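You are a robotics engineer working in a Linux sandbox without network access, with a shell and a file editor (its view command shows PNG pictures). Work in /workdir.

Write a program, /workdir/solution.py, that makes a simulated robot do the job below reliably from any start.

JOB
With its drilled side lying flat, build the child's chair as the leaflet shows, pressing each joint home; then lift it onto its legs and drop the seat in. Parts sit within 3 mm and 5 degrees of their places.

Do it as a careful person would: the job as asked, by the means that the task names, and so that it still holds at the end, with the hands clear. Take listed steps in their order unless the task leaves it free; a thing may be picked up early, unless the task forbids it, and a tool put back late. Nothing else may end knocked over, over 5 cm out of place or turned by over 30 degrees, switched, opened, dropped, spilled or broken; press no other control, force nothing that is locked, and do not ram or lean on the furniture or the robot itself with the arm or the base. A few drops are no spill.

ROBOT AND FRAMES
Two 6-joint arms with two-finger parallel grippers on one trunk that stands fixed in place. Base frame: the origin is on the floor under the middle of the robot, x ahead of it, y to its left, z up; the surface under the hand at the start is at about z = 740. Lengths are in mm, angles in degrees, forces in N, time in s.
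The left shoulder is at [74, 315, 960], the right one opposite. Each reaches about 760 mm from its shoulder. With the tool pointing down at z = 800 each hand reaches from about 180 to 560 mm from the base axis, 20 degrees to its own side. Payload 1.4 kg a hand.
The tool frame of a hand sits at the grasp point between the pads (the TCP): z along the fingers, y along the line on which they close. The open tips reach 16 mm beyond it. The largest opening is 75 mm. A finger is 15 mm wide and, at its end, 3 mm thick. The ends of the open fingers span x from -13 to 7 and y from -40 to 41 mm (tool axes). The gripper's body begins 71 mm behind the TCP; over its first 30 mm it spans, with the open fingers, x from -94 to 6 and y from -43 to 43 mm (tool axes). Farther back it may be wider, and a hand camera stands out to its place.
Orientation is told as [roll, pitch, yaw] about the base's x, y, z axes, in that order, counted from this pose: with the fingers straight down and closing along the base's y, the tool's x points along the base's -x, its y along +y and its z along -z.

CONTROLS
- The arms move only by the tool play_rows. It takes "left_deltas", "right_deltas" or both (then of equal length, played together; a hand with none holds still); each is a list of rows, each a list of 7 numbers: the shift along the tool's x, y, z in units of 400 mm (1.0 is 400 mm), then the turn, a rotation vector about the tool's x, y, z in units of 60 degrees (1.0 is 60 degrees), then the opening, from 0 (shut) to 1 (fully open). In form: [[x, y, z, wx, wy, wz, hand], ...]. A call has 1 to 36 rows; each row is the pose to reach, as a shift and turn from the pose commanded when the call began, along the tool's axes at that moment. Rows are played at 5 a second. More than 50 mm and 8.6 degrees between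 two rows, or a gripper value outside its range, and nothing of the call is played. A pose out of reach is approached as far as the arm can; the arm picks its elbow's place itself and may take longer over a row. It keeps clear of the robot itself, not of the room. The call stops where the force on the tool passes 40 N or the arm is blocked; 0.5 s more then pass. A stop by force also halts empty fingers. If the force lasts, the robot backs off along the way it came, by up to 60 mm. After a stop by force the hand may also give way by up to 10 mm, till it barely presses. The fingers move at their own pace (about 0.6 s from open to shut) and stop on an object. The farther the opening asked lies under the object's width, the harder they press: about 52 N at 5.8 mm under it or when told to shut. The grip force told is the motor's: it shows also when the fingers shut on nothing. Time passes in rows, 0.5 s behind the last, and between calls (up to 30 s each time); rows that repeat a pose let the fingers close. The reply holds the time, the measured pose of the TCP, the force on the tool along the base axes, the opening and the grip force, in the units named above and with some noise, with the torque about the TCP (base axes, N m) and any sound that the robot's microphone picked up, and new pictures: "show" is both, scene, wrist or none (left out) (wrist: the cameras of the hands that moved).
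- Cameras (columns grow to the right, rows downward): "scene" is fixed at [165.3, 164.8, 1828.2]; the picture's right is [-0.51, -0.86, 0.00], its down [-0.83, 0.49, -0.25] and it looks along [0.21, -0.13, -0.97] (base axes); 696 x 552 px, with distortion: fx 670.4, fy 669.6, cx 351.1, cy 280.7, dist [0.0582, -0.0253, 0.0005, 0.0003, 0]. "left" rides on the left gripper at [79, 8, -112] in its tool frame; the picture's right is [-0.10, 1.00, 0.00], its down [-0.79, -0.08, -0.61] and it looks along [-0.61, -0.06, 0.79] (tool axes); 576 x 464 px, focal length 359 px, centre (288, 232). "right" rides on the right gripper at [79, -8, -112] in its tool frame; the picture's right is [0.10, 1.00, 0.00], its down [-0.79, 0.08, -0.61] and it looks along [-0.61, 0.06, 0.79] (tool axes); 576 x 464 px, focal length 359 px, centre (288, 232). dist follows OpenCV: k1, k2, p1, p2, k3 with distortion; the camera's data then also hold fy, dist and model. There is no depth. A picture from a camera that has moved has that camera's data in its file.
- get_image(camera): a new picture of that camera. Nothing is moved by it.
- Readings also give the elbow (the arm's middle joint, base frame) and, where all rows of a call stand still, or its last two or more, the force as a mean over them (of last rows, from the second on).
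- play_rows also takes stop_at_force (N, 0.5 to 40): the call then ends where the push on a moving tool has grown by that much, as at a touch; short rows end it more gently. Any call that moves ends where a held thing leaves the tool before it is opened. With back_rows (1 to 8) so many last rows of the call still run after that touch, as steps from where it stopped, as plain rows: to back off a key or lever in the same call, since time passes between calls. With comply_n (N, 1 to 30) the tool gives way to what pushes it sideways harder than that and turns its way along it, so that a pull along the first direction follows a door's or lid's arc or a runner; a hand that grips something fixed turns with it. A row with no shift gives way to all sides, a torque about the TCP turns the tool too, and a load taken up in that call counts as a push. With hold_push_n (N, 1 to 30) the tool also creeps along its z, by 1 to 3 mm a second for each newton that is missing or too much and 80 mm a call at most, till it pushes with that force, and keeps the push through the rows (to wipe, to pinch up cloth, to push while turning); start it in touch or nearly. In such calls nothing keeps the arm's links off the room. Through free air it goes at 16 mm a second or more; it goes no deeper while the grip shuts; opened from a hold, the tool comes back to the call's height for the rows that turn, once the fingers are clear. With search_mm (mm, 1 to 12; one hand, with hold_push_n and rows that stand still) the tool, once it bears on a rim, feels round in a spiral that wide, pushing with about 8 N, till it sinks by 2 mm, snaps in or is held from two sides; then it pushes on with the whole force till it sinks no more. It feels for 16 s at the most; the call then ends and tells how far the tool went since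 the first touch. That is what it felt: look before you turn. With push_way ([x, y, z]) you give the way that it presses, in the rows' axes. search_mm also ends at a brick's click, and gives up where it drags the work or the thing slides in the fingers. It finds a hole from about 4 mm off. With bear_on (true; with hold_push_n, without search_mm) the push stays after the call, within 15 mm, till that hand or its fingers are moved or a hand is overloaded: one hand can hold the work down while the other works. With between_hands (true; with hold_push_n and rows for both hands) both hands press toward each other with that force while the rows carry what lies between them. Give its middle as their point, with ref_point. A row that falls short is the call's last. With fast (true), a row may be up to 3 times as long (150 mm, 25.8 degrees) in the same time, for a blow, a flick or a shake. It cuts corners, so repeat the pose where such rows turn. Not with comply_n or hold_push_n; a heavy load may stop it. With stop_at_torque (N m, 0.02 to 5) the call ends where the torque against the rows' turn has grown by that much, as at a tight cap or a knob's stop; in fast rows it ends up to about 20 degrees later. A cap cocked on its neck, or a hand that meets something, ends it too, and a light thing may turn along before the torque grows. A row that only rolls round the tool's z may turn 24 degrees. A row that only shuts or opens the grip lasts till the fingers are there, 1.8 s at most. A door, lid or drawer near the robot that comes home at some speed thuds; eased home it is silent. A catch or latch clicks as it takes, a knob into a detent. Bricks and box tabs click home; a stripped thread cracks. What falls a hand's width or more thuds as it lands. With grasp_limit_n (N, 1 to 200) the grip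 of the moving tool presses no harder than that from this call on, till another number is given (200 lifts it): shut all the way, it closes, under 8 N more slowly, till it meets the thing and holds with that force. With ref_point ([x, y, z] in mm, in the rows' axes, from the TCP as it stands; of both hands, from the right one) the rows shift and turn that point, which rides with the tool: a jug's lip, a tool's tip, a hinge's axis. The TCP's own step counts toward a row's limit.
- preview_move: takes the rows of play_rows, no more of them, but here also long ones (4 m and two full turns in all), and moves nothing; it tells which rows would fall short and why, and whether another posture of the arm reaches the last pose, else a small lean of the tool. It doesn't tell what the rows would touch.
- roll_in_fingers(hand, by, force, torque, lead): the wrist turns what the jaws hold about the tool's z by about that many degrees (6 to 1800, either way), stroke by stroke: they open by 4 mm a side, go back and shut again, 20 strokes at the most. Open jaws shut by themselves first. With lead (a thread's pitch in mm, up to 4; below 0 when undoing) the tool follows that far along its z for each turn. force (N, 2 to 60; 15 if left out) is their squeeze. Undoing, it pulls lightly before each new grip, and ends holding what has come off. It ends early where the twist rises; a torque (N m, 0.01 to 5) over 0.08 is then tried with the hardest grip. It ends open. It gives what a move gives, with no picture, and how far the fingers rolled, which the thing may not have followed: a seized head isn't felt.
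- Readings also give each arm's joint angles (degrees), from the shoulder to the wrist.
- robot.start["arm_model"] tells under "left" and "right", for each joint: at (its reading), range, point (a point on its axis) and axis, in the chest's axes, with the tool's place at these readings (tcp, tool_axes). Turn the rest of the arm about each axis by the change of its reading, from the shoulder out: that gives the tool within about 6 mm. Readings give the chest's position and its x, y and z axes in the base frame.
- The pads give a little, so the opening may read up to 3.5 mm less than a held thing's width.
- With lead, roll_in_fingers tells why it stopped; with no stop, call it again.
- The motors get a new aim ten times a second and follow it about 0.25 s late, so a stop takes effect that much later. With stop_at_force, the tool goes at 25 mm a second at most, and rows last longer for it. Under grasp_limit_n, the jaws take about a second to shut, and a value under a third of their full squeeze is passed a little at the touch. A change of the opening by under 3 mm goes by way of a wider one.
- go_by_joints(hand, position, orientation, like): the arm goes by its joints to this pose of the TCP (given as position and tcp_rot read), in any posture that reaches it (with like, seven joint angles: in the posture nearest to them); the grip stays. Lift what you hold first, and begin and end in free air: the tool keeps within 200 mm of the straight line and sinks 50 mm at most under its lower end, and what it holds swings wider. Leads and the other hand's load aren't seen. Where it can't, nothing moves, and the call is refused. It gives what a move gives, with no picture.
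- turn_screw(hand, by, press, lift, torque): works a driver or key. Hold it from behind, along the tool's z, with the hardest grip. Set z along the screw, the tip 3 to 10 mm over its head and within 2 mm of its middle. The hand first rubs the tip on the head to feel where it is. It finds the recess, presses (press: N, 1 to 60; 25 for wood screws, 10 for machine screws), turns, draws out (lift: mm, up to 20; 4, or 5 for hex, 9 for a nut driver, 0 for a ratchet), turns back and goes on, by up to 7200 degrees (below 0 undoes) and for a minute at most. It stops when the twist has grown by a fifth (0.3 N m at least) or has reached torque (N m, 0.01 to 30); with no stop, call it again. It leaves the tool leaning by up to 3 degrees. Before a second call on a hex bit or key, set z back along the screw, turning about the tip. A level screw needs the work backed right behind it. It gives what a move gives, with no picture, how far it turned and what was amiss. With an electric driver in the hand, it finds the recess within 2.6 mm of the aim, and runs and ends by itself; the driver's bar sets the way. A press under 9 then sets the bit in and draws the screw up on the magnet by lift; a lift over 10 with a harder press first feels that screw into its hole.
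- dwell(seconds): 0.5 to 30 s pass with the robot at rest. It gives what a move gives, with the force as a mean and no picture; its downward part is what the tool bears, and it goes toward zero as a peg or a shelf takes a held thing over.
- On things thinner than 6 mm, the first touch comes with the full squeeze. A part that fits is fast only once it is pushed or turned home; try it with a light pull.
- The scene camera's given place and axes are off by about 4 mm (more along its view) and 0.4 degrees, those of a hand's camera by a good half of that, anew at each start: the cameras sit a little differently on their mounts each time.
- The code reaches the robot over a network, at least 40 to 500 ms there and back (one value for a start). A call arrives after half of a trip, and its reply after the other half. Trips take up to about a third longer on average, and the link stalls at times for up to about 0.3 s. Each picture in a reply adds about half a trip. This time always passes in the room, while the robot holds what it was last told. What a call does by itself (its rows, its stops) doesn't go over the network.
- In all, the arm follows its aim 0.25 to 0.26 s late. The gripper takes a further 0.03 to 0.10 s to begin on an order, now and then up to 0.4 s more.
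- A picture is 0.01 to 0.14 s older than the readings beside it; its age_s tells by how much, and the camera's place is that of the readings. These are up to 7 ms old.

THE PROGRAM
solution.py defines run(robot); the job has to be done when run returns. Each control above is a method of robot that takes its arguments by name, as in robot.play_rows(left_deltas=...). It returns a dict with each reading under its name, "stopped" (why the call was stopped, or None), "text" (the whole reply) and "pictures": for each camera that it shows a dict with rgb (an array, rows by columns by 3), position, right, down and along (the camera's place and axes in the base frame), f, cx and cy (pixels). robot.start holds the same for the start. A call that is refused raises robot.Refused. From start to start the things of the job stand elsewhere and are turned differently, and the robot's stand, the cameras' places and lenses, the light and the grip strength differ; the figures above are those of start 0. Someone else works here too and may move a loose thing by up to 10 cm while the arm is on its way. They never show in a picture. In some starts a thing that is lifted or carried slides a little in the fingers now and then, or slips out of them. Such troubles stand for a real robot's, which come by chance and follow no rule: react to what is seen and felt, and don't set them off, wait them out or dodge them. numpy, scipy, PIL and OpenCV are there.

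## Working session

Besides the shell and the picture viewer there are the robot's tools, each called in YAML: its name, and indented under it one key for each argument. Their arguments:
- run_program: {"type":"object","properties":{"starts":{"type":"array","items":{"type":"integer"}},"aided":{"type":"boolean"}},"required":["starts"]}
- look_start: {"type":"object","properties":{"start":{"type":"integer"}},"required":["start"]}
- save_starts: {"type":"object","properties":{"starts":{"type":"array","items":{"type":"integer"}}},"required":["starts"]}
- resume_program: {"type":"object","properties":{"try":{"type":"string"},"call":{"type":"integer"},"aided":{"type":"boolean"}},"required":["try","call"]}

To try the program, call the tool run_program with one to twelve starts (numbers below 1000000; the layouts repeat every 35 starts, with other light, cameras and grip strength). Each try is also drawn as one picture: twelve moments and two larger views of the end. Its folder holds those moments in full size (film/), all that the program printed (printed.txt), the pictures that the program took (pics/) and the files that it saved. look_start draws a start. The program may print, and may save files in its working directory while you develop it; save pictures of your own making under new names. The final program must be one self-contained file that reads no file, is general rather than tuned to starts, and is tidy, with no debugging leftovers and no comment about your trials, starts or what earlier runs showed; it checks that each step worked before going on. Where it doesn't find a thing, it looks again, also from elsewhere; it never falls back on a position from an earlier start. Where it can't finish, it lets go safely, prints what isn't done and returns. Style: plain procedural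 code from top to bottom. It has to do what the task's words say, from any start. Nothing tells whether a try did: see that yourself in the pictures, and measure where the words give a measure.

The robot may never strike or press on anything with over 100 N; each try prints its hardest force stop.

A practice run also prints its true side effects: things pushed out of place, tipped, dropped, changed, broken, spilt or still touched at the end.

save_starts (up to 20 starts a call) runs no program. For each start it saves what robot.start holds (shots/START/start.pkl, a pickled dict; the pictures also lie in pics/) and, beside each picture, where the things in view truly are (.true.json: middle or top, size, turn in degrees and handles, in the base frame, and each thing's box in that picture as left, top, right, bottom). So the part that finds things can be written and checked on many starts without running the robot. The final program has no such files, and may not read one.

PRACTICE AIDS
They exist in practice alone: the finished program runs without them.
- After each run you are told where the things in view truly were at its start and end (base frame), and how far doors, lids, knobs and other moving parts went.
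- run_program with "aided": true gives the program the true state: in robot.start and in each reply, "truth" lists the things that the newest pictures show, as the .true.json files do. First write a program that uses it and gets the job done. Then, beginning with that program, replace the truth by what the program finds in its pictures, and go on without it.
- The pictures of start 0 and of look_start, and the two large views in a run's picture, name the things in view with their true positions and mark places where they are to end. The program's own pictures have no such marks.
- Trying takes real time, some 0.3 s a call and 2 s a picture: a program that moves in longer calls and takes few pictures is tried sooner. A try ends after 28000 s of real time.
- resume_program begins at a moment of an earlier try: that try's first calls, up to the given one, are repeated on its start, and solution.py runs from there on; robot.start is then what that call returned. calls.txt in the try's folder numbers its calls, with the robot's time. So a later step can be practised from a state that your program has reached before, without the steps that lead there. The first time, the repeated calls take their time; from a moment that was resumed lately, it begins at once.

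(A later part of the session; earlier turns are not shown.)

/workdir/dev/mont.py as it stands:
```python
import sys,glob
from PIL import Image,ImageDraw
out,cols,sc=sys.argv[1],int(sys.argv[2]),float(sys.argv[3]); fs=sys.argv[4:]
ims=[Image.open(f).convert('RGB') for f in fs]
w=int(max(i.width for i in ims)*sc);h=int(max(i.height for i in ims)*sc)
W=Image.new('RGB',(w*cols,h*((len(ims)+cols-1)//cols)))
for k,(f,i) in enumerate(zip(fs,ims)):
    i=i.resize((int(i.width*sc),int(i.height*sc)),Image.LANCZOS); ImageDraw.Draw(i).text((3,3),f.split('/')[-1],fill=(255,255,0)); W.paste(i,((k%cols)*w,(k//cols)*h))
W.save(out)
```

```bash
cd /workdir && cat src/a_geometry.py src/d_zfind.py; ls; ls runs 2>/dev/null | tail -20; cat dev/pic.py dev/sum.sh dev/sub.py
```

```text
"""Builds the child's chair on its side, stands it on its legs and drops the seat in.

One Kalman filter holds the places of all parts and the errors of the arms and cameras. It is
fed by matching the parts' outlines with the edges in the pictures. Lengths are mm, angles rad.
"""
import contextlib
import itertools

import cv2
import numpy as np
from scipy.spatial import ConvexHull
from scipy.spatial.transform import Rotation

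DEG = np.pi / 180
TABLE = 740.0
UP = np.array([0.0, 0.0, 1.0])
RANDOM = np.random.default_rng(0)


class Mishap(Exception):
    """A step did not work out."""


# ---------------------------------------------------------------- geometry


def rot(axis, angle):
    c, s = np.cos(angle), np.sin(angle)
    if axis == 0:
        return np.array([[1, 0, 0], [0, c, -s], [0, s, c]])
    if axis == 1:
        return np.array([[c, 0, s], [0, 1, 0], [-s, 0, c]])
    return np.array([[c, -s, 0], [s, c, 0], [0, 0, 1]])


def pose(R, p=(0, 0, 0)):
    T = np.eye(4)
    T[:3, :3], T[:3, 3] = R, p
    return T


def shift(x, y, z):
    T = np.eye(4)
    T[:3, 3] = x, y, z
    return T


def turns(n):
    """A full turn about z in n equal steps."""
    return [pose(rot(2, 2 * np.pi * k / n)) for k in range(n)]


def inv(T):
    return pose(T[:3, :3].T, -T[:3, :3].T @ T[:3, 3])


def apply(T, points):
    return np.asarray(points, float) @ T[:3, :3].T + T[:3, 3]


def twist(v):
    """The pose that a shift v[:3] and a rotation vector v[3:] make."""
    return pose(cv2.Rodrigues(np.array(v[3:], float))[0], v[:3])


def untwist(T):
    return np.r_[T[:3, 3], Rotation.from_matrix(T[:3, :3]).as_rotvec()]


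def adjoint(T):
    """Carries a small motion from the frame T into the frame that T is given in."""
    x, y, z = T[:3, 3]
    A = np.zeros((6, 6))
    A[:3, :3] = A[3:, 3:] = T[:3, :3]
    A[:3, 3:] = np.array([[0, -z, y], [z, 0, -x], [-y, x, 0]]) @ T[:3, :3]
    return A


def apart(A, B):
    """Distance and angle between two poses."""
    v = untwist(inv(A) @ B)
    return np.linalg.norm(v[:3]), np.linalg.norm(v[3:])


def heading(T):
    return np.arctan2(T[1, 0], T[0, 0])


def wrapped(angle, period=2 * np.pi):
    return (angle + period / 2) % period - period / 2


# ---------------------------------------------------------------- shapes

MAT, DARK, PALE, CARD, OTHER = range(5)


def solid(corners, colour):
    """A convex body: its faces, its edges and points strung along these."""
    corners = np.array(corners, float)
    planes = np.unique(ConvexHull(corners).equations.round(5) + 0.0, axis=0)
    on = np.abs(corners @ planes[:, :3].T + planes[:, 3]) < 0.03
    edges, points = [], []
    for a, b in itertools.combinations(range(len(planes)), 2):
        ends = np.flatnonzero(on[:, a] & on[:, b])
        if len(ends) == 2:
            p, q = corners[ends]
            edges.append((*ends, a, b))
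            points.append(np.linspace(p, q, min(int(np.linalg.norm(q - p) / 7), 60) + 2))
    middle = corners.mean(0)
    return {"corners": corners, "planes": planes, "edges": np.array(edges), "colour": colour,
            "points": np.unique(np.vstack(points), axis=0), "middle": middle,
            "radius": np.linalg.norm(corners - middle, axis=1).max()}


def box(x, y, z, colour=OTHER):
    """Each extent is a pair of limits or half a width."""
    return solid(list(itertools.product(*[e if np.ndim(e) else (-e, e) for e in (x, y, z)])), colour)


def turned(profile, colour, x=0, y=0):
    """A round body from (radius, height) pairs."""
    return solid([(x + r * np.cos(a), y + r * np.sin(a), z)
                  for r, z in profile for a in np.arange(12) * np.pi / 6], colour)


# A side frame: x from the feet to the top of the back, y towards the chair's front.
FRAME = [box(200, (-110, -82.1), 9, DARK), box((-200, -10), (82.1, 110), 9, DARK),
         box((-46.1, -10.1), 82.1, (-7, 8.1), PALE), box((-154.8, -135.2), 82.1, (-7.8, 7.2), DARK)]
HOLES = np.array([(-28, 96), (-28, -96), (-115, 96), (-115, -96), (85, -96), (168, -96)], float)
RAIL_WIDTHS = (36, 36, 18, 18, 48, 48)
RAILS = {w: [box(w / 2, 9, 110, PALE if w == 36 else DARK)] for w in RAIL_WIDTHS}
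DOWEL = [turned([(3, -20), (4.05, -18.5), (4.05, 18.5), (3, 20)], PALE)]
SOCKETS = np.array(list(itertools.product((-45, 0, 45), (-48, -16, 16, 48))), float)
TRAY = [box(65, 68, (3.5, 4.8), CARD)] + [turned([(9, 4), (9, 21)], CARD, x, y) for x, y in SOCKETS]
# The seat: x towards the chair's back, the origin in the middle of its top.
SEAT = [solid([(x, s * y, z) for x, y in ((-112, 123), (-107, 128), (83.5, 128)) for s in (-1, 1) for z in (-9, 0)], PALE),
        box((83.5, 112), 108, (-9, 0), PALE), box(78, (92, 109), (-23, -9)), box(78, (-109, -92), (-23, -9))]
SEAT_STAND = [box(48, 55, (-69, -9))]

# ---------------------------------------------------------------- finding things

GRID = np.stack(np.meshgrid(np.arange(100, 1000, 2.0), np.arange(-760, 660, 2.0), indexing="ij"), -1)


def silhouette(view, shapes):
    """Which pixels of a view the shapes cover."""
    image = np.zeros(view["rgb"].shape[:2], np.uint8)
    back = inv(view["T"])
    for T, solids in shapes:
        for s in solids:
            X = apply(back @ T, s["corners"])
            if (np.abs(X[:, :2]).max(1) > 1.1 * X[:, 2]).any():
                X = apply(back @ T, s["points"])
                X = X[np.abs(X[:, :2]).max(1) < 1.1 * X[:, 2]]
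            if len(X):
                cv2.fillConvexPoly(image, cv2.convexHull(np.round(project(view, X) * 16).astype(np.int32)), 1, shift=4)
    return image


def grown(mask, cells):
    return cv2.dilate(mask.astype(np.uint8), np.ones((2 * cells + 1,) * 2)) > 0


def evidence(view, name, colour):
    """For each pixel: above 0 if it has this colour and no other thing explains it, below 0 on bare mat."""
    others = [(where(n), [s for s in THINGS[n]["solids"] if s["colour"] != OTHER and min(s["colour"], PALE) == colour])
              for n in bodies() if not rides_on(n, name)]
    bare = cv2.erode(1 - view["kinds"][..., 0], np.ones((3, 3)))
    return -2 * bare + view["kinds"][..., colour] * ~grown(silhouette(view, others), 2)


def slice_at(view, layer, height):
    """A picture layer carried onto a level plane, and where the view sees that plane."""
    seen, pixels = in_picture(view, apply(inv(view["T"]), np.dstack([GRID, np.full(GRID.shape[:2], height)])))
    return sample(layer, pixels), seen & (sample(view["hidden"].astype(np.uint8), pixels) == 0)


def footprint(shapes, size=GRID.shape[:2], origin=GRID[0, 0]):
    """The shapes from above, drawn on a grid of 2 mm."""
    image = np.zeros(size, np.uint8)
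    for T, solids in shapes:
        for s in solids:
            cells = (apply(T, s["corners"])[:, 1::-1] - origin[::-1]) / 2
            cv2.fillConvexPoly(image, cv2.convexHull(np.round(cells * 16).astype(np.int32)), 1, shift=4)
    return image > 0


def likely_poses(views, parts, rest, turn, allowed):
    """Scores and poses at which a thing may lie that rests in the pose rest, turned by up to turn."""
    corners = apply(rest, np.vstack([s["corners"] for solids, _ in parts for s in solids]))
    maps = []
    for _, layers in parts:
        values, seen = zip(*(slice_at(view, layer, corners[:, 2].max() - 3) for view, layer in zip(views, layers)))
        maps.append(((np.array(values) * seen).sum(0) / np.maximum(np.sum(seen, axis=0), 1)).astype(np.float32))
    half = int(np.linalg.norm(corners[:, :2], axis=1).max() / 2) + 6
    best, best_yaw = np.zeros(GRID.shape[:2], np.float32), np.zeros(GRID.shape[:2])
    for yaw in np.arange(0, turn, max(3 * DEG, 3 / half)):
        score = 0
        for (solids, _), values in zip(parts, maps):
            body = footprint([(pose(rot(2, yaw)) @ rest, solids)], (2 * half + 1,) * 2, np.full(2, -2.0 * half))
            rim = grown(body, 4) & ~body
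            kernel = (body / body.sum() - 0.4 * rim / rim.sum()) / len(parts)
            score = score + cv2.filter2D(values, -1, kernel.astype(np.float32)) * allowed
        best_yaw[score > best] = yaw
        best = np.maximum(best, score)
    poses, least = [], max(0.3, 0.7 * best.max())
    while best.max() > least and len(poses) < 5:
        cell = np.unravel_index(best.argmax(), best.shape)
        poses.append((best[cell], pose(rot(2, best_yaw[cell]), (*GRID[cell], 0)) @ rest))
        best[np.linalg.norm(GRID - GRID[cell], axis=2) < 30] = 0
        best[footprint([(poses[-1][1], solids) for solids, _ in parts])] = 0
    return poses


def covered(views, parts, T):
    """The evidence that a thing covers in the views, and how many pixels that is."""
    total = np.zeros(2)
    for solids, layers in parts:
        for view, layer in zip(views, layers):
            mask = silhouette(view, [(T, solids)]) & ~view["hidden"]
            total += np.array([cv2.mean(layer, mask)[0], 1]) * cv2.countNonZero(mask)
    return total


def best_fit(views, name, rests, turn, allowed, tilt=0):
    """The pose, out of those that the rests give, in which a thing explains the views best, or None."""
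    solids = [s for s in THINGS[name]["solids"] if s["colour"] != OTHER][:1 if name == "tray" else 4]
    parts = [([s for s in solids if min(s["colour"], PALE) == colour], [evidence(view, name, colour) for view in views])
             for colour in {min(s["colour"], PALE) for s in solids}]
    size = max(s["radius"] for s in solids)
    fits = []
    for rest in rests:
        for promise, T in likely_poses(views, parts, rest, turn, allowed):
            score = covered(views, parts, T)
            for step in np.geomspace(10, 1, 250 if tilt else 120):
                v = RANDOM.normal(size=6) * (1, 1, tilt, tilt / size, tilt / size, 1 / size) * step * RANDOM.integers(0, 2, 6)
                other = pose(twist(v)[:3, :3] @ T[:3, :3], T[:3, 3] + v[:3])
                score, T = max((score, T), (covered(views, parts, other), other), key=lambda pair: pair[0][0])
            note('    cand', name, T[:3, 3], heading(T) / DEG, promise, score[0], score[0] / (score[1] + 1))  #DEV
            if score[0] > (0.3, 0.6)[len(solids) > 1] * score[1] + 10:
                fits.append((promise * score[0] ** 2 / score[1], T))
    return max(fits, key=lambda fit: fit[0])[1] if fits else None


def best_slide(views, name, reach):
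    """The pose, slid and turned on the table, in which a tall assembly explains the views best."""
    T, marks = where(name), {DARK: [], PALE: []}
    pivot = apply(T, heft(name)[0])
    for S, solids in cargo(name):
        for s in solids:
            if s["colour"] in marks and solids is not DOWEL:
                marks[s["colour"]].extend(apply(T @ S, 0.15 * s["middle"] + 0.85 * s["points"][::11]) - pivot)
    layers = [(view, np.array(points), evidence(view, name, colour)) for view in views for colour, points in marks.items()]
    best = np.zeros((1, 3))
    for width, count in ((1, 20000), (0.1, 100), (0.03, 100)):
        moves = np.repeat(best, count, axis=0)
        moves += RANDOM.uniform(-width, width, moves.shape) * (reach, reach, reach / 250)
        turnings, score = Rotation.from_rotvec(moves * UP).as_matrix(), 0
        for view, points, layer in layers:
            moved = np.einsum("nij,mj->nmi", turnings, points) + (pivot + moves * (1 - UP))[:, None]
            seen, pixels = in_picture(view, apply(inv(view["T"]), moved))
            score += (sample(layer * ~view["hidden"], pixels) * seen).sum(1)
        best = moves[np.argsort(-score)[:30]]
    return pose(rot(2, best[0, 2]), pivot + best[0] * (1 - UP)) @ shift(*-pivot) @ T


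def merged_scene(replies):
    """One scene view out of those of several replies, with the arms left out where possible."""
    rgb = weight = 0
    for reply in replies:
        take_readings(reply)
        view = make_view("scene", reply["pictures"]["scene"])
        shown = ~view["hidden"][..., None] + np.float32(1e-4)
        rgb, weight = rgb + shown * view["rgb"], weight + shown
    return dict(view, hidden=weight[..., 0] < 1, **sorted_pixels("scene", rgb / weight))


def mat_map(views):
    """Where any of the views shows the bare mat."""
    mat = np.zeros(GRID.shape[:2], bool)
    for view in views:
        values, seen = slice_at(view, view["green"].astype(np.float32), TABLE)
        mat |= ~grown(~(seen & (values > 0.5)), 2)
    return grown(mat, 2)


__pycache__
dev
pics
runs
shots
solution.py
src
start0
v
027_start80
027_start82
027_start84
027_start86
027_start88
027_start89
027_start91
027_start92
027_start93
027_start94
028_start60
028_start61
028_start62
028_start63
028_start64
028_start65
028_start66
028_start67
028_start68
028_start69
exec(open('/workdir/dev/off.py').read())
import json
os.makedirs('/tmp/t5',exist_ok=True); os.chdir('/tmp/t5')
def pic(R,f):
    p=json.load(open(f'/workdir/runs/{R}/pics/{f}.json')); p['rgb']=cv2.imread(f'/workdir/runs/{R}/pics/{f}.png')[...,::-1]; return make_view(f.split('_')[1],p)
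def state(R,n,c=None):
    load_state(open(f'/workdir/runs/{R}/state{n:04d}.pkl','rb').read())
    if c: take_readings(pickle.load(open(f'/workdir/runs/{R}/log.pkl','rb'))[1][c-1][2])
#!/bin/bash
for d in /workdir/runs/$1_*; do echo "== $(basename $d)"; grep -E "AMISS|AGAIN|heard.*pop|STIR|SLID|SETBACK|ASTRAY|Trace|Error|>> stop|thud|found again|seat pushed|pressed|wall|REVIEW \['" $d/notes.txt | cut -c1-${2:-170}; done
def sub(f,a,b):
    f='/workdir/'+(f if '.' in f else f'src/{f}.py'); s=open(f).read(); assert s.count(a)==1,(f,a,s.count(a)); open(f,'w').write(s.replace(a,b))
def between(f,a,b,new):
    f='/workdir/'+(f if '.' in f else f'src/{f}.py'); s=open(f).read(); assert s.count(a)==1,(f,a,s.count(a)); i=s.index(a); j=s.index(b,i+1) if b else len(s); open(f,'w').write(s[:i]+new+s[j:])
```

```bash
cd /workdir && dev/sum.sh 028 200 | sed -n '1,200p' | awk '/start65/,/start67/'; grep -n "STEP fit_rail (4" runs/028_start6[56]/notes.txt
```

```text
== 028_start65
[482s c138] SLID rail 1 [np.float64(1.0)]
[516s c148]    >> stopped in row 9 (right hand): the held thing left the tool; the commanded pose is now the measured one
[516s c148] SETBACK fit_rail (1,) rail 1 has slipped out of the fingers
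[534s c153] found again rail 1 True [ 356.07 -267.11  845.4 ] [ 370.34 -273.72  758.  ] |rail 1 T[374, -275, 758] y-77 t90 d[-3.7  1.3  0. ]
[998s c287] SETBACK fit_rail (4,) rail 4 is not where it was
[1000s c288] REVIEW ['rail 4']
[1016s c292] found again rail 4 True [ 330.58 -503.28  763.98] [ 330.1  -503.46  764.  ] |rail 4 T[337, -504, 764] y-91 t90 d[-6.9  0.5  0. ]
[1064s c301] SLID rail 4 [np.float64(0.99)]
[1068s c302] SLID rail 4 [np.float64(1.0)]
[1086s c309] SETBACK fit_rail (4,) rail 4 is not where it was
[1090s c310] REVIEW ['lower']
[1123s c315] found again lower True [ 365.71 -117.49  749.21] [ 365.92 -117.75  748.99] |lower T[371, -119, 749] y-89 t0 d[-5.1  1.2 -0. ]
[1130s c316] SETBACK fit_rail (4,) rail 4 is not where it was
[1130s c316] REVIEW ['lower']
[1162s c320] found again lower True [ 365.83 -117.5   749.  ] [ 365.93 -117.63  749.03] |lower T[371, -119, 749] y-89 t0 d[-5.1  1.4  0. ]
[1171s c321] SETBACK fit_rail (4,) rail 4 is not where it was
[1171s c321] REVIEW ['lower']
[1201s c325] found again lower True [ 365.8  -117.52  749.02] [ 365.7  -117.93  749.01] |lower T[371, -119, 749] y-89 t0 d[-5.3  1.1  0. ]
[1208s c326] SETBACK fit_rail (4,) rail 4 is not where it was
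[1208s c326] REVIEW ['lower']
[1234s c330] found again lower True [ 365.86 -117.49  749.08] [ 365.73 -117.63  749.  ] |lower T[371, -119, 749] y-89 t0 d[-5.3  1.4  0. ]
[1241s c331] SETBACK fit_rail (4,) rail 4 is not where it was
[1248s c332] wall 1752.46 cpu 246.67 rss 287
== 028_start66
[268s c75] STIR
[314s c89] STIR
[359s c103] STIR
[886s c261] SETBACK fit_rail (4,) rail 4 is not where it was
[889s c262] REVIEW ['rail 4']
[903s c266] found again rail 4 True [ 421.31 -501.26  764.02] [ 421.83 -501.13  764.  ] |rail 4 T[417, -501, 764] y-87 t90 d[ 4.8 -0.1  0. ]
[938s c275] SLID rail 4 [np.float64(0.99)]
[954s c282] AGAIN rail 4
[974s c289] AGAIN rail 4
[988s c294] SLID rail 4 [np.float64(0.94)]
[1000s c299] SETBACK fit_rail (4,) no arm gets at the part
[1014s c303] SETBACK fit_rail (4,) no arm gets at the part
[1014s c304] SETBACK fit_rail (4,) no arm gets at the part
[1014s c305] SETBACK fit_rail (4,) no arm gets at the part
[1014s c306] SETBACK fit_rail (4,) no arm gets at the part
[1014s c306] wall 1553.17 cpu 147.64 rss 288
== 028_start67
runs/028_start65/notes.txt:500:[984s c285] STEP fit_rail (4,)
runs/028_start66/notes.txt:436:[872s c259] STEP fit_rail (4,)
```

```bash
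cd /workdir && cat dev/off.py dev/full.py dev/mk.sh dev/final.sh; ls dev; for d in runs/028_* runs/027_*; do echo $d; grep -E "plan rail [45]" $d/notes.txt | cut -c1-140; done
```

```text
import os; os.environ["OMP_NUM_THREADS"]=os.environ["OPENBLAS_NUM_THREADS"]="1"
import glob,pickle,sys,time
exec(''.join(open(f).read() for f in sorted(glob.glob('/workdir/src/[a-y]_*.py')))+open('/workdir/dev/trace.py').read())
def fresh():
    THINGS.clear(); ARMS.clear(); LENSES.clear(); BELIEF.update(mean=np.zeros(0),cov=np.zeros((0,0)))
main = run
#!/bin/bash
# usage: mk.sh experiment.py
cd /workdir; (echo 'import os; os.environ["OMP_NUM_THREADS"]=os.environ["OPENBLAS_NUM_THREADS"]="1"'; cat src/[a-y]_*.py dev/trace.py dev/$1; cat <<'F'

def run(robot):
    import traceback
    t0=_time.time()
    try: main(Logged(robot))
    except Exception: note(traceback.format_exc()); print(traceback.format_exc()[-500:])
    finally:
        import resource; note('wall',_time.time()-t0,'cpu',_time.process_time(),'rss',resource.getrusage(resource.RUSAGE_SELF).ru_maxrss//1024); checkpoint('end'); _pk.dump((robot.start,DEV['log']),open('log.pkl','wb'))
F
) > solution.py; python3 -m py_compile solution.py
#!/bin/bash
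cd /workdir; cat src/[a-y]_*.py | grep -v '#DEV' > /tmp/final.py && python3 - <<'F'
import re
s=open('/tmp/final.py').read().rstrip()+'\n'
open('/workdir/solution.py','w').write(s)
F
python3 -m py_compile solution.py && ! grep -n -E "note\(|checkpoint|truth|DEV" solution.py; wc solution.py
a.py
all.sh
c1.py
calls.py
dims.py
e1.py
e10.py
e11.py
e12.py
e13.py
e2.py
e3.py
e4.py
e5.py
e6.py
e7.py
e8.py
e9.py
eb.py
endall.sh
endsim.py
f1.py
f2.py
f2b.py
f3.py
f4.py
fake.py
final.sh
full.py
g1.py
h1.py
k0.py
kin.py
l1.py
l2.py
layouts.py
mk.sh
mont.py
obs0.pkl
obs1.pkl
obs2.pkl
off.py
pic.py
r1.py
r2.py
sim.py
slides.py
sub.py
sum.sh
t1.py
t2.py
t3.py
t4.py
trace.py
vis0.py
wall.py
runs/028_start60
[810s c224] plan rail 5 right 0.41 17 [1. 0. 0.] [0. 0. 0.] [-67.  32. 115.  29.  -1.  89.] [-18.  33. 115.  29.  -1. -19.]
[871s c236] plan rail 5 right 1.34 17 [ 0.97  0.   -0.26] [0. 0. 0.] [ 17.  29. 133. -61. -14.  -3.] [-46.  40. 107.  35.  13. -69.]
[903s c244] plan rail 5 right 1.66 17 [ 0.97  0.   -0.26] [ 0.  0. 90.] [ 37.  25. 104.  -8.  61.  33.] [-34.  47.  94.  45.  12. -57.]
[950s c257] plan rail 5 right 0.56 17 [ 0.64  0.   -0.77] [  0.   0. 102.] [27. 36. 63. 54. 31. 51.] [24. 25. 81. 33. 14. 20.]
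[986s c269] plan rail 4 right 1.9 17 [ 0.82  0.   -0.57] [0. 0. 0.] [  2.  39. 105.  30. -57.  95.] [-35.  21. 141. -16. -19. -27.]
[1042s c285] plan rail 4 right 0.65 17 [ 0.5   0.   -0.87] [  0.   0. 102.] [ 19.  27.  74.  66. -30. -68.] [27. 16. 89. 44. 12. 25.]
runs/028_start61
[769s c224] plan rail 5 right 0.41 17 [1. 0. 0.] [0. 0. 0.] [-55.  36. 110.  36.   2.  90.] [-30.  46.  92.  45.   2. -10.]
[819s c236] plan rail 5 right 1.46 17 [ 0.97  0.   -0.26] [0. 0. 0.] [ 15.  37. 118. -48. -13.  -5.] [-35.  44. 100.  44.  16. -70.]
[872s c253] plan rail 5 right 0.52 17 [ 0.64  0.   -0.77] [  0.   0. 102.] [ 16.  40.  59.  45.  -8. -11.] [22. 39. 60. 45. 15. 16.]
[914s c267] plan rail 4 right 0.41 17 [1. 0. 0.] [0. 0. 0.] [  4.  41. 101.  41.   1. -71.] [-14.  38. 107.  38.   2. -14.]
[958s c277] plan rail 4 right 1.44 17 [ 0.97  0.   -0.26] [0. 0. 0.] [  8.  31. 128. -43. -48. -20.] [-15.  39. 110.  33. -13.  90.]
[1014s c295] plan rail 4 right 0.51 17 [ 0.5   0.   -0.87] [  0.   0. 102.] [ 19.  32.  68.  59. -18. -38.] [25. 29. 73. 53. 13. 20.]
runs/028_start62
[673s c212] plan rail 5 right 0.41 17 [1. 0. 0.] [0. 0. 0.] [-48.  40. 103.  40.   2. -51.] [-18.  32. 117.  33.   2. -15.]
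[713s c222] plan rail 5 right 1.54 17 [ 0.82  0.   -0.57] [ 0.  0. 60.] [ 12.  29.  95.   4. -11.  -8.] [-85.  37. 128.  17. -33.  91.]
[765s c239] plan rail 5 right 0.52 17 [ 0.64  0.   -0.77] [  0.   0. 102.] [ 13.  39.  60.  44.  -8. -11.] [17. 39. 61. 45. 14. 17.]
[798s c251] plan rail 4 right 0.42 17 [1. 0. 0.] [0. 0. 0.] [ -2.  33. 116.  34.   1. -85.] [-28.  34. 115.  35.   2. -35.]
[844s c261] plan rail 4 right 1.5 17 [ 0.91  0.   -0.42] [ 0.  0. 30.] [  5.  23. 118. -11. -45. -28.] [-31.  46. 102.  46. -21.  63.]
[901s c280] plan rail 4 right 0.51 17 [ 0.5   0.   -0.87] [  0.   0. 102.] [ 14.  31.  69.  59. -19. -38.] [20. 29. 73. 53. 12. 21.]
runs/028_start63
[752s c235] plan rail 5 right 1.93 17 [ 0.71  0.   -0.71] [0. 0. 0.] [ 43.  61.  55.  56.  43. -92.] [-11.  19. 157. -46.  -7.  -4.]
[813s c253] plan rail 5 right 0.86 17 [ 0.    0.87 -0.5 ] [  0.   0. 102.] [ 21.  21. 100.  -3. -22. -11.] [ 13.  46.  53.  54. -59. -63.]
[853s c266] plan rail 4 right 1.69 17 [ 0.82  0.   -0.57] [0. 0. 0.] [ 10.  53.  78.  52. -57.  83.] [-28.  27. 129. -10. -22. -32.]
[902s c280] plan rail 4 right 0.69 17 [-0.   -0.5  -0.87] [  0.   0. 102.] [32. 24. 78. 44.  7. 18.] [ 25.  34.  62.  65. -29. -59.]
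runs/028_start64
[751s c221] plan rail 5 right 0.41 17 [1. 0. 0.] [0. 0. 0.] [-59.  27. 125.  28.   1.  92.] [-20.  34. 114.  33.   0. -11.]
[801s c232] plan rail 5 right 1.51 17 [ 0.91  0.   -0.42] [ 0.  0. 30.] [ 18.  29. 112. -25. -11.  -4.] [-28.  44. 105.  45.  22. -54.]
[852s c248] plan rail 5 right 0.52 17 [ 0.64  0.   -0.77] [  0.   0. 102.] [19. 35. 67. 39. -7. -7.] [24. 37. 63. 43. 15. 20.]
[892s c261] plan rail 4 right 0.41 17 [1. 0. 0.] [0. 0. 0.] [-42.  18. 141.  22.   1.  69.] [-11.  30. 121.  30.   0.  -8.]
[936s c271] plan rail 4 right 1.5 17 [ 0.91  0.   -0.42] [ 0.  0. 30.] [ 12.  21. 122. -16. -43. -24.] [  2.  29. 138.  26.  23. -64.]
[989s c290] plan rail 4 right 0.51 17 [ 0.5   0.   -0.87] [  0.   0. 102.] [ 21.  29.  72.  55. -20. -35.] [27. 27. 75. 52. 12. 25.]
runs/028_start65
[881s c254] plan rail 5 right 2.08 17 [ 0.82  0.   -0.57] [ 0.  0. 90.] [  5.  15. 107.   4. -22. -16.] [-77.  34. 132.   1. -33. 106.]
[944s c273] plan rail 5 right 0.42 17 [ 0.5   0.   -0.87] [  0.   0. 102.] [  9.  36.  60.  56. -12. -24.] [11. 30. 71. 47.  5.  9.]
[984s c285] plan rail 4 right 1.58 17 [ 0.71  0.   -0.71] [0. 0. 0.] [ -9.  30. 113.  29. -45.  98.] [-48.  22. 145. -25. -31. -38.]
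[1016s c292] plan rail 4 right 1.97 17 [ 0.71  0.   -0.71] [0. 0. 0.] [ -9.  31. 112.  31. -45.  96.] [-48.  22. 145. -25. -31. -38.]
[1123s c315] plan rail 4 right 1.14 17 [ 0.34  0.   -0.94] [  0.   0. 102.] [ 10.  25.  76.  69. -19. -65.] [13. 19. 84. 55.  4. 11.]
[1162s c320] plan rail 4 right 0.96 17 [ 0.34  0.   -0.94] [  0.   0. 102.] [ 10.  24.  76.  69. -19. -65.] [13. 19. 84. 55.  4. 11.]
[1201s c325] plan rail 4 right 1.62 17 [ 0.64  0.   -0.77] [  0.   0. 102.] [  2.  18.  88.  58. -39. -69.] [ 15.   3. 110.  26.   9.  11.]
[1234s c330] plan rail 4 right 0.82 17 [ 0.34  0.   -0.94] [  0.   0. 102.] [ 10.  24.  76.  69. -19. -65.] [13. 19. 84. 55.  4. 11.]
runs/028_start66
[782s c232] plan rail 5 right 2.37 17 [ 0.82  0.   -0.57] [ 0.  0. 90.] [ -1.  25.  93.  12. -24. -19.] [-67.  38. 127.   5. -32. 109.]
[836s c247] plan rail 5 right 0.53 17 [ 0.64  0.   -0.77] [  0.   0. 102.] [  2.  39.  60.  50. -17. -25.] [ 6. 31. 74. 37.  5.  5.]
[872s c259] plan rail 4 right 2.14 17 [ 0.71  0.   -0.71] [0. 0. 0.] [-13.  40.  95.  43. -45.  94.] [-36.  33. 127. -16. -26. -31.]
[903s c266] plan rail 4 right 2.74 17 [ 0.82  0.   -0.57] [0. 0. 0.] [-15.  44.  96.  40. -55.  91.] [-33.  34. 119.  -0. -19. -32.]
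runs/028_start67
[746s c220] plan rail 5 right 0.41 17 [1. 0. 0.] [0. 0. 0.] [  8.  16. 144.  19.   0. -79.] [ -9.  33. 115.  30.   1.  -5.]
[792s c230] plan rail 5 right 1.34 17 [ 0.97  0.   -0.26] [0. 0. 0.] [ 21.  33. 126. -56.  -9.   1.] [-23.  24. 138.  23. -13.  69.]
[847s c250] plan rail 5 right 0.41 17 [ 0.5   0.   -0.87] [  0.   0. 102.] [23. 41. 52. 55. -4. -3.] [26. 43. 49. 59. 13. 26.]
[904s c266] plan rail 4 right 1.95 17 [ 0.82  0.   -0.57] [0. 0. 0.] [  7.  55.  76.  61. -54.  79.] [-30.  25. 135. -10. -20. -29.]
[958s c284] plan rail 4 right 0.8 17 [-0.   -0.5  -0.87] [  0.   0. 102.] [29. 22. 83. 44.  7. 15.] [ 22.  33.  64.  69. -28. -62.]
runs/028_start68
[756s c205] plan rail 5 right 0.57 17 [ 0.97  0.   -0.26] [0. 0. 0.] [-45.  24. 128.  17. -13. -59.] [ -9.  17. 141.   5.  -3.  -9.]
[813s c217] plan rail 5 right 1.43 17 [ 0.82  0.   -0.57] [ 0.  0. 60.] [ 24.  22. 106.  -5.  -5.  -2.] [-84.  33. 136.  13. -35.  81.]
[879s c238] plan rail 5 right 0.54 17 [ 0.64  0.   -0.77] [  0.   0. 102.] [28. 34. 67. 39.  1. -6.] [29. 32. 71. 39. 18. 25.]
[919s c250] plan rail 4 right 1.9 17 [ 0.91  0.   -0.42] [ 0.  0. 30.] [  8.  51.  81.  57. -66.  77.] [-46.  12. 148.   9. -24. -70.]
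[975s c266] plan rail 4 right 0.68 17 [-0.   -0.5  -0.87] [  0.   0. 102.] [32. 21. 83. 44.  8. 15.] [ 25.  31.  67.  65. -28. -61.]
runs/028_start69
[793s c229] plan rail 5 right 0.41 17 [1. 0. 0.] [0. 0. 0.] [-36.  19. 139.  24.   1.  68.] [-37.  58.  68.  56.   1. -27.]
[845s c241] plan rail 5 right 1.47 17 [ 0.97  0.   -0.26] [0. 0. 0.] [  0.  36. 119. -46. -29. -10.] [ -5.  22. 143.  21.  16. -81.]
[900s c259] plan rail 5 right 0.52 17 [ 0.64  0.   -0.77] [  0.   0. 102.] [  5.  36.  66.  43. -16. -22.] [10. 34. 70. 39.  6.  6.]
[938s c271] plan rail 4 right 2.21 17 [ 0.71  0.   -0.71] [0. 0. 0.] [ -9.  42.  93.  43. -44.  96.] [-40.  30. 133. -17. -27. -34.]
[995s c287] plan rail 4 right 1.27 17 [ 0.64  0.   -0.77] [  0.   0. 102.] [  1.  33.  67.  70. -38. -72.] [11. 15. 97. 31.  7.  7.]
runs/027_start80
[867s c230] plan rail 5 right 0.51 17 [1. 0. 0.] [0. 0. 0.] [-23.  22. 136.  25.  -1.  98.] [-31.  62.  60.  60.  -1. -31.]
[918s c241] plan rail 5 right 1.53 17 [ 0.97  0.   -0.26] [  0.   0. -30.] [  0.  43. 118. -51. -30.  -6.] [ -3.  30. 127.  32.  12. -62.]
[984s c259] plan rail 5 right 0.52 17 [ 0.64  0.   -0.77] [  0.   0. 102.] [  4.  38.  63.  45. -17. -18.] [ 9. 35. 67. 40.  5. 10.]
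[1030s c272] plan rail 4 right 2.36 17 [ 0.71  0.   -0.71] [0. 0. 0.] [ -9.  43.  91.  43. -46. 100.] [-41.  29. 135. -17. -30. -33.]
[1109s c294] plan rail 4 right 1.51 17 [ 0.64  0.   -0.77] [  0.   0. 102.] [  1.  35.  64.  72. -40. -69.] [11. 16. 95. 32.  6. 11.]
runs/027_start82
[774s c237] plan rail 5 right 2.27 17 [ 0.71  0.   -0.71] [0. 0. 0.] [  0.  44.  89.  29. -41. 107.] [-22.  23. 149. -37. -15. -23.]
[830s c252] plan rail 5 right 0.67 17 [ 0.64  0.   -0.77] [  0.   0. 102.] [  9.  41.  53.  63. -33. -63.] [19. 26. 80. 32. 15. 12.]
[877s c265] plan rail 4 right 1.44 17 [ 0.82  0.   -0.57] [ 0.  0. 60.] [  8.  10. 117.   7. -38. -39.] [-60.  37. 128.   7. -32.  94.]
[937s c284] plan rail 4 right 0.41 17 [ 0.34  0.   -0.94] [  0.   0. 102.] [ 18.  27.  72.  62. -11. -43.] [21. 25. 74. 58.  9. 16.]
runs/027_start84
[837s c233] plan rail 5 right 0.42 17 [1. 0. 0.] [0. 0. 0.] [-35.  39. 104.  37.   3. -73.] [-39.  36. 110.  34.   3. -28.]
[879s c243] plan rail 5 right 1.43 17 [ 0.91  0.   -0.42] [ 0.  0. 30.] [ 10.  28. 112. -23. -22. -10.] [-63.  44. 103.  38. -21.  77.]
[936s c260] plan rail 5 right 0.46 17 [ 0.5   0.   -0.87] [  0.   0. 102.] [ 14.  47.  43.  62.  -9. -17.] [17. 45. 46. 59.  7. 11.]
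[974s c272] plan rail 4 right 0.41 17 [1. 0. 0.] [0. 0. 0.] [-44.  31. 119.  30.   4. -75.] [-28.  27. 127.  27.   3. -32.]
[1019s c282] plan rail 4 right 1.46 17 [ 0.82  0.   -0.57] [ 0.  0. 90.] [ 12.   8. 116.   4. -18. -13.] [-88.  49. 100.  50. -26.  56.]
[1081s c299] plan rail 4 right 0.31 17 [ 0.34  0.   -0.94] [  0.   0. 102.] [ 17.  33.  64.  64.  -5. -16.] [18. 33. 64. 63.  6. 13.]
runs/027_start86
[799s c218] plan rail 5 right 0.41 17 [1. 0. 0.] [0. 0. 0.] [-17.  35. 112.  35.   1. -77.] [-12.  47.  89.  46.   1. -16.]
[842s c228] plan rail 5 right 1.49 17 [ 1.    0.   -0.09] [0. 0. 0.] [ 18.  45. 116. -65. -27.  -3.] [-34.  34. 115.  33.  -3.  86.]
[900s c245] plan rail 5 right 0.57 17 [ 0.64  0.   -0.77] [  0.   0. 102.] [ 22.  42.  56.  46. -15. -20.] [29. 44. 51. 50. 18. 21.]
[942s c257] plan rail 4 right 2.38 17 [ 0.82  0.   -0.57] [0. 0. 0.] [ 10.  62.  62.  67. -54.  79.] [ -2.  27. 134. -14.  -2.  -6.]
[997s c273] plan rail 4 left 1.1 17 [-0.64  0.   -0.77] [  0.   0. 102.] [-36.  42.  55.  48.  27.  30.] [-46.  46.  46.  55. -25. -41.]
runs/027_start88
[816s c247] plan rail 5 right 0.41 17 [1. 0. 0.] [0. 0. 0.] [-27.  29. 123.  31.   1. -93.] [-20.  46.  92.  45.   1.  -8.]
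[858s c257] plan rail 5 right 1.45 17 [ 0.97  0.   -0.26] [0. 0. 0.] [ 23.  38. 116. -47.  -7.  -4.] [-50.  37. 114.  38. -12.  64.]
[909s c274] plan rail 5 right 0.52 17 [ 0.64  0.   -0.77] [  0.   0. 102.] [24. 39. 61. 42. -4. -7.] [28. 43. 53. 50. 18. 20.]
[947s c287] plan rail 4 right 2.54 17 [ 0.82  0.   -0.57] [0. 0. 0.] [ 10.  61.  63.  68. -54.  78.] [ -7.  28. 132. -12.  -1.  -4.]
[994s c301] plan rail 4 left 1.32 17 [-0.64  0.   -0.77] [  0.   0. 102.] [-36.  45.  50.  52.  26.  31.] [-46.  51.  39.  61. -26. -40.]
runs/027_start89
[813s c232] plan rail 5 right 1.9 17 [ 0.71  0.   -0.71] [0. 0. 0.] [ 41.  55.  67.  50.  46. -99.] [-11.  23. 150. -40.  -5.  -9.]
[877s c249] plan rail 5 right 0.86 17 [ 0.    0.87 -0.5 ] [  0.   0. 102.] [ 18.  18. 103.  -2. -23. -17.] [ 11.  45.  55.  60. -58. -73.]
[926s c262] plan rail 4 right 1.71 17 [ 0.71  0.   -0.71] [0. 0. 0.] [  9.  36. 102.  31. -43.  99.] [-25.  27. 140. -31. -19. -25.]
[983s c278] plan rail 4 right 0.65 17 [ 0.5   0.   -0.87] [  0.   0. 102.] [ 23.  31.  68.  66. -27. -67.] [31. 21. 82. 46. 16. 25.]
runs/027_start91
[843s c241] plan rail 5 right 0.41 17 [1. 0. 0.] [0. 0. 0.] [ 26.  23. 133.  24.   2. -75.] [  0.  22. 134.  23.   2.   1.]
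[894s c253] plan rail 5 right 1.46 17 [ 0.97  0.   -0.26] [0. 0. 0.] [ 31.  35. 122. -53.   4.  -0.] [ -1.  26. 134.  23. -13.  77.]
[955s c274] plan rail 5 right 0.52 17 [ 0.64  0.   -0.77] [  0.   0. 102.] [30. 34. 68. 37.  2. -1.] [35. 40. 58. 47. 24. 28.]
[995s c287] plan rail 4 right 0.41 17 [1. 0. 0.] [0. 0. 0.] [-11.  16. 144.  20.   3. -81.] [-17.  25. 130.  25.   3.  -1.]
[1042s c299] plan rail 4 right 1.44 17 [ 0.97  0.   -0.26] [0. 0. 0.] [ 26.  28. 135. -56. -30. -10.] [-43.  23. 140.  23. -11.  67.]
[1096s c315] plan rail 4 right 0.51 17 [ 0.5   0.   -0.87] [  0.   0. 102.] [ 33.  28.  73.  50. -11. -23.] [39. 31. 68. 56. 20. 35.]
runs/027_start92
[691s c197] plan rail 5 right 0.41 17 [1. 0. 0.] [0. 0. 0.] [-61.  34. 113.  30.  -0.  93.] [-20.  22. 134.  22.  -0. -22.]
[741s c208] plan rail 5 right 1.51 17 [ 0.91  0.   -0.42] [ 0.  0. 30.] [ 15.  28. 112. -28. -12.  -9.] [-36.  53.  87.  53.  21. -58.]
[796s c225] plan rail 5 right 0.53 17 [ 0.64  0.   -0.77] [  0.   0. 102.] [ 21.  41.  57.  43.  -3. -16.] [21. 38. 61. 40. 14. 14.]
[836s c238] plan rail 4 right 1.8 17 [ 0.82  0.   -0.57] [ 0.  0. 90.] [ 20.  10. 114.  -1.  -7.  -9.] [-89.  32. 139.  17. -34.  67.]
[894s c255] plan rail 4 right 0.34 17 [ 0.34  0.   -0.94] [  0.   0. 102.] [21. 37. 57. 64. -3. -9.] [22. 39. 55. 66.  8. 20.]
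runs/027_start93
[856s c227] plan rail 5 right 0.41 17 [1. 0. 0.] [0. 0. 0.] [  8.  40. 102.  37.   1. -93.] [-14.  48.  88.  44.   1. -10.]
[905s c237] plan rail 5 right 1.45 17 [ 0.97  0.   -0.26] [0. 0. 0.] [ 15.  37. 119. -51. -15.  -3.] [-10.  49.  90.  47. -13.  68.]
[962s c254] plan rail 5 right 0.52 17 [ 0.64  0.   -0.77] [  0.   0. 102.] [ 17.  38.  62.  40.  -9. -11.] [22. 39. 61. 41. 14. 17.]
[1003s c266] plan rail 4 right 2.71 17 [ 0.82  0.   -0.57] [ 0.  0. 90.] [ 42.  38.  84.  51.  56. -97.] [-44.  20. 142.  -8. -24. -42.]
[1070s c285] plan rail 4 right 0.87 17 [ 0.    0.87 -0.5 ] [  0.   0. 102.] [ 14.  11. 113.   0. -28. -17.] [  7.  37.  67.  65. -59. -78.]
runs/027_start94
[1102s c310] plan rail 5 right 0.43 17 [1. 0. 0.] [0. 0. 0.] [-40.  30. 121.  31.  -0.  92.] [-25.  33. 115.  34.  -0. -14.]
[1154s c322] plan rail 5 right 1.41 17 [ 0.97  0.   -0.26] [0. 0. 0.] [ 21.  34. 125. -52.  -2.   1.] [-18.  38. 112.  38.  14. -66.]
[1186s c330] plan rail 5 right 1.8 17 [ 0.97  0.   -0.26] [0. 0. 0.] [ 21.  34. 125. -52.  -2.   1.] [-18.  38. 112.  38.  14. -66.]
[1238s c347] plan rail 5 right 0.65 17 [ 0.5   0.   -0.87] [  0.   0. 102.] [21. 43. 50. 59. -2. -0.] [23. 47. 42. 67. 14. 29.]
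[1275s c358] plan rail 4 right 0.43 17 [1. 0. 0.] [0. 0. 0.] [-30.  32. 119.  32.  -0.  69.] [-10.  29. 123.  30.  -1.  -8.]
[1321s c368] plan rail 4 right 1.45 17 [ 0.97  0.   -0.26] [0. 0. 0.] [ 14.  27. 137. -53. -38. -10.] [ -7.  31. 126.  26.  14. -88.]
[1391s c389] plan rail 4 right 0.51 17 [ 0.5   0.   -0.87] [  0.   0. 102.] [ 23.  26.  77.  53. -15. -24.] [29. 27. 75. 56. 16. 34.]
```

```bash
cd /workdir && sed -n 436,520p runs/028_start66/notes.txt | grep -v " ease " | cut -c1-260; cat dev/trace.py
```

```text
[872s c259] STEP fit_rail (4,)
[872s c259] plan rail 4 right 2.14 17 [ 0.71  0.   -0.71] [0. 0. 0.] [-13.  40.  95.  43. -45.  94.] [-36.  33. 127. -16. -26. -31.]
[882s c260]   view 131 right 4 rail 4:0.51
[886s c261]   view 132 right 4 seat:0.51 rail 4:0.38
[886s c261] SETBACK fit_rail (4,) rail 4 is not where it was
[886s c261] CHECKPOINT setback
[889s c262] REVIEW ['rail 4']
[892s c264]   view 133 scene 16 rail 2:0.63
[897s c265]   view 134 right 1 
[897s c265]     cand rail 4 [ 422.28 -501.14  764.  ] 2.88 1.29 9079.24 0.64
[897s c265]     cand rail 4 [ 431.68 -513.48  749.  ] 90.28 0.46 -3720.68 -0.19
[903s c266]   view 135 right 2 
[903s c266] found again rail 4 True [ 421.31 -501.26  764.02] [ 421.83 -501.13  764.  ] |rail 4 T[417, -501, 764] y-87 t90 d[ 4.8 -0.1  0. ]
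[903s c266] plan rail 4 right 2.74 17 [ 0.82  0.   -0.57] [0. 0. 0.] [-15.  44.  96.  40. -55.  91.] [-33.  34. 119.  -0. -19. -32.]
[909s c267]   view 136 right 4 
[912s c268]   view 137 right 4 seat:0.66 rail 4:0.58
[912s c268] doubt [2.02 0.2  0.26]
[912s c269]   view 138 scene 16 rail 2:0.37
[912s c269] doubt2 [0.8  0.17 0.26]
[917s c271] grasped rail 4 17.4 |rail 4 T[417, -500, 764] y-87 t90 d[ 4.4 -0.9  0. ]
[920s c272]   view 139 right 4 seat:0.68 rail 4:0.83
[920s c272] lifted |rail 4 T[416, -500, 811] y-87 t90 d[4.3 2.9 0. ] [ 420.08 -500.09  811.67] [ 5.2 -2.9 -3.2] (array([-0.02, -0.17,  0.54]), np.float64(1.026432))
[930s c274]   view 140 right 7 rail 4:0.94
[938s c275]   view 141 left 7 rail 4:0.39
[938s c275] SLID rail 4 [np.float64(0.99)]
[938s c275]   view 142 left 7 rail 4:0.99
[942s c276]   view 143 right 7 rail 4:0.66
[942s c277]   view 144 left 7 rail 4:1.00
[942s c277] look [-1.24  2.06 -0.53] [0.27 0.87 0.57] |rail 4 T[489, -245, 902] y165 t1 d[ 6.9 -5.  -3.4] |lower T[408, -153, 749] y-91 t0 d[5.3 0.1 0.1]
[946s c278]   view 145 right 7 rail 4:0.65
[946s c279]   view 146 left 7 rail 4:1.00
[946s c279] look [ 0.51 -0.11 -0.99] [0.22 0.66 0.45] |rail 4 T[490, -245, 902] y165 t0 d[ 6.6 -5.6 -3.9] |lower T[408, -153, 749] y-91 t0 d[5.3 0.1 0.1]
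[949s c280] entered [ 1.4   1.31 14.91] |rail 4 T[490, -245, 894] y165 t1 d[ 6.7 -5.6 -4. ]
[952s c281] entered [ 6.3   6.38 13.96] |rail 4 T[494, -244, 894] y165 t3 d[ 6.  -5.1 -5. ]
[954s c282] entered [ 6.17  6.83 14.28] |rail 4 T[493, -244, 894] y165 t3 d[ 6.3 -5.1 -4.8]
[954s c282] AGAIN rail 4
[964s c284]   view 147 left 8 rail 4:0.93
[966s c285]   view 148 right 7 rail 4:0.65
[966s c286]   view 149 left 8 rail 4:0.86
[966s c286] look [ 0.79 -0.19  1.22] [0.26 0.47 0.35] |rail 4 T[490, -247, 905] y165 t0 d[ 6.8 -3.6 -4.7] |lower T[408, -153, 749] y-91 t0 d[5.1 0.3 0.1]
[970s c287] entered [ 2.51  2.14 13.47] |rail 4 T[490, -246, 894] y165 t1 d[ 7.8 -3.5 -5.4]
[972s c288] entered [ 5.68  5.98 12.95] |rail 4 T[491, -246, 894] y165 t3 d[ 7.7 -2.4 -6. ]
[974s c289] entered [ 6.33  7.32 12.53] |rail 4 T[492, -246, 894] y165 t3 d[ 6.8 -2.1 -6.5]
[974s c289] AGAIN rail 4
[982s c291]   view 150 left 9 upper:0.65 rail 4:0.95
[985s c292]   view 151 right 7 rail 4:0.81
[985s c293]   view 152 left 9 rail 4:0.72
[985s c293] look [0.59 7.14 1.41] [0.31 0.48 0.47] |rail 4 T[491, -244, 901] y165 t1 d[ 6.1 -2.5 -0.5] |lower T[408, -153, 749] y-91 t0 d[5.2 0.2 0.1]
[988s c294]   view 153 right 7 rail 4:0.54
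[988s c294] SLID rail 4 [np.float64(0.94)]
[988s c294]   view 154 right 7 rail 4:0.94
[988s c295]   view 155 left 9 rail 4:0.64
[988s c295] look [0.21 0.06 1.35] [0.39 0.3  0.43] |rail 4 T[490, -248, 900] y165 t2 d[7.5 2.  0.4] |lower T[408, -153, 749] y-91 t0 d[5.2 0.2 0.1]
[994s c296] entered [ 0.43 -0.43  8.88] |rail 4 T[489, -253, 883] y167 t2 d[7.4 2.2 1. ]
[996s c297] entered [-0.67  0.19 -1.68] |rail 4 T[488, -253, 873] y167 t2 d[7.7 2.8 0.4]
[1000s c299]   view 156 right 7 rail 4:0.62
[1000s c299] left {'snap': False, 'pop': False} [-0.19  0.69  0.01 -0.23  0.21 78.  ] |rail 4 T[491, -251, 869] y167 t0 d[ 4.7  0.8 -0.9] |lower T[408, -153, 749] y-91 t0 d[ 4.9 -0.1  0.1]
[1000s c299] SETBACK fit_rail (4,) no arm gets at the part
[1000s c299] CHECKPOINT setback
[1004s c300] REVIEW []
[1014s c303]   view 157 scene 15 rail 2:0.58
[1014s c303] SETBACK fit_rail (4,) no arm gets at the part
[1014s c303] CHECKPOINT setback
[1014s c303] REVIEW []
[1014s c304]   view 158 scene 15 rail 2:0.63
[1014s c304] SETBACK fit_rail (4,) no arm gets at the part
[1014s c304] CHECKPOINT setback
[1014s c304] REVIEW []
[1014s c305]   view 159 scene 15 
import pickle as _pk, time as _time
DEV={'n':0,'log':[],'draw':True,'out':None,'t':0}
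np.set_printoptions(precision=2,suppress=True,linewidth=220)
def note(*a):
    if DEV['out'] is None: DEV['out']=open('notes.txt','w',buffering=1)
    print(f"[{DEV['t']:.0f}s c{len(DEV['log'])}]",*[(round(float(x),2) if isinstance(x,(float,np.floating)) else x) for x in a],file=DEV['out'])
def trace_view(view,shares):
    DEV['n']+=1
    note('  view',DEV['n'],view['camera'],len(shares),' '.join(f'{k}:{v:.2f}' for k,v in shares.items() if (v<.7 and THINGS[k]['parent']!='tray') or THINGS[k]['parent'] in ARMS))
    if not DEV['draw']: return
    names=[n for n in bodies() if THINGS[n]['solids'][0]['colour']!=OTHER]
    im=cv2.resize((255*(view['rgb']/255)**.7).astype('u1'),None,fx=1.5,fy=1.5,interpolation=cv2.INTER_CUBIC)[...,::-1].copy()
    if names:
        l=outline(view,names)
        if len(l['X']):
            t,g=find_edges(view,l['pixels'],l['normals'],l['kind'],3)
            for p,ok in zip(l['pixels'],g&(abs(t)<1.5)): cv2.circle(im,tuple(int(x) for x in (((p+.5)*1.5-.5)*16)),14,(0,255,0) if ok else (0,0,255),-1,cv2.LINE_AA,4)
    cv2.imwrite(f"v{DEV['n']:03d}_{view['camera']}.jpg",im,[cv2.IMWRITE_JPEG_QUALITY,85])
def dump_state():
    return _pk.dumps(({k:{a:b for a,b in v.items() if a!='solids'} for k,v in THINGS.items()},{k:solid_key(v['solids']) for k,v in THINGS.items()},ARMS,LENSES,BELIEF,globals().get('JOB')))
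def _named(): return dict(FRAME=FRAME,DOWEL=DOWEL,TRAY=TRAY,SEAT=SEAT,TRUNK=TRUNK,SEAT_STAND=SEAT_STAND,**{f'R{w}':v for w,v in RAILS.items()})
def solid_key(s):
    for k,v in _named().items():
        if s is v: return k
    return s
def load_state(b):
    t,s,a,l,be,j=_pk.loads(b); THINGS.clear(); THINGS.update(t); ARMS.update({h:dict({'adrift':False,'spare':17},**v) for h,v in a.items()}); LENSES.update(l); BELIEF.update(be)
    if j is not None: JOB.update(j)
    for k in t: THINGS[k]['solids']=_named()[s[k]] if isinstance(s[k],str) else s[k]
def checkpoint(tag=''):
    note('CHECKPOINT',tag); open(f"state{len(DEV['log']):04d}.pkl",'wb').write(dump_state())
class Logged:
    def __init__(s,r): s.r=r; s.start=r.start; s.Refused=r.Refused
    def __getattr__(s,k):
        def f(**kw):
            r=getattr(s.r,k)(**kw); DEV['t']=r.get('time',DEV['t']); DEV['log'].append((k,kw,{a:b for a,b in r.items() if a!='pictures'}))
            if r.get('truth'): DEV['truth']=r['truth']
            ex=[l for l in r['text'].split('\n') if not l.startswith(('time','left_','right_','chest','left joints','right joints','stops so far'))]
            if ex and k!='get_image': note('   >>',' | '.join(ex))
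            return r
        return f
def truth(name):
    T=where(name); key={'dowel':'dowel','lower':'left side','upper':'right side','seat':'drop-in','tray':'zzz'}.get(name.split()[0]) or {36:'pine',18:'thin',48:'wide'}[RAIL_WIDTHS[int(name[-1])]]
    c=[t for t in DEV.get('truth',[]) if key in t['name']]
    if not c: return '|-'
    t=min(c,key=lambda t:np.linalg.norm(t['centre']-T[:3,3]))
    if np.linalg.norm(t['centre']-T[:3,3])>30 and ' ' in name: return '|-'
    return f"|{name} T{[int(x) for x in t['centre']]} y{t['yaw']:.0f} t{t['tilt']} d{(T[:3,3]-t['centre']).round(1)}"
def resume(robot,path):
    load_state(open('/workdir/runs/'+path,'rb').read()); take_readings(robot.start)
```

```bash
cd /workdir && R=runs/028_start66; python3 dev/mont.py v/m.png 3 0.72 $R/v131_right.jpg $R/v132_right.jpg $R/v139_right.jpg $R/v140_right.jpg $R/v141_left.jpg $R/v146_left.jpg $R/v145_right.jpg $R/v149_left.jpg $R/v152_left.jpg
```

```text
(no output)
```

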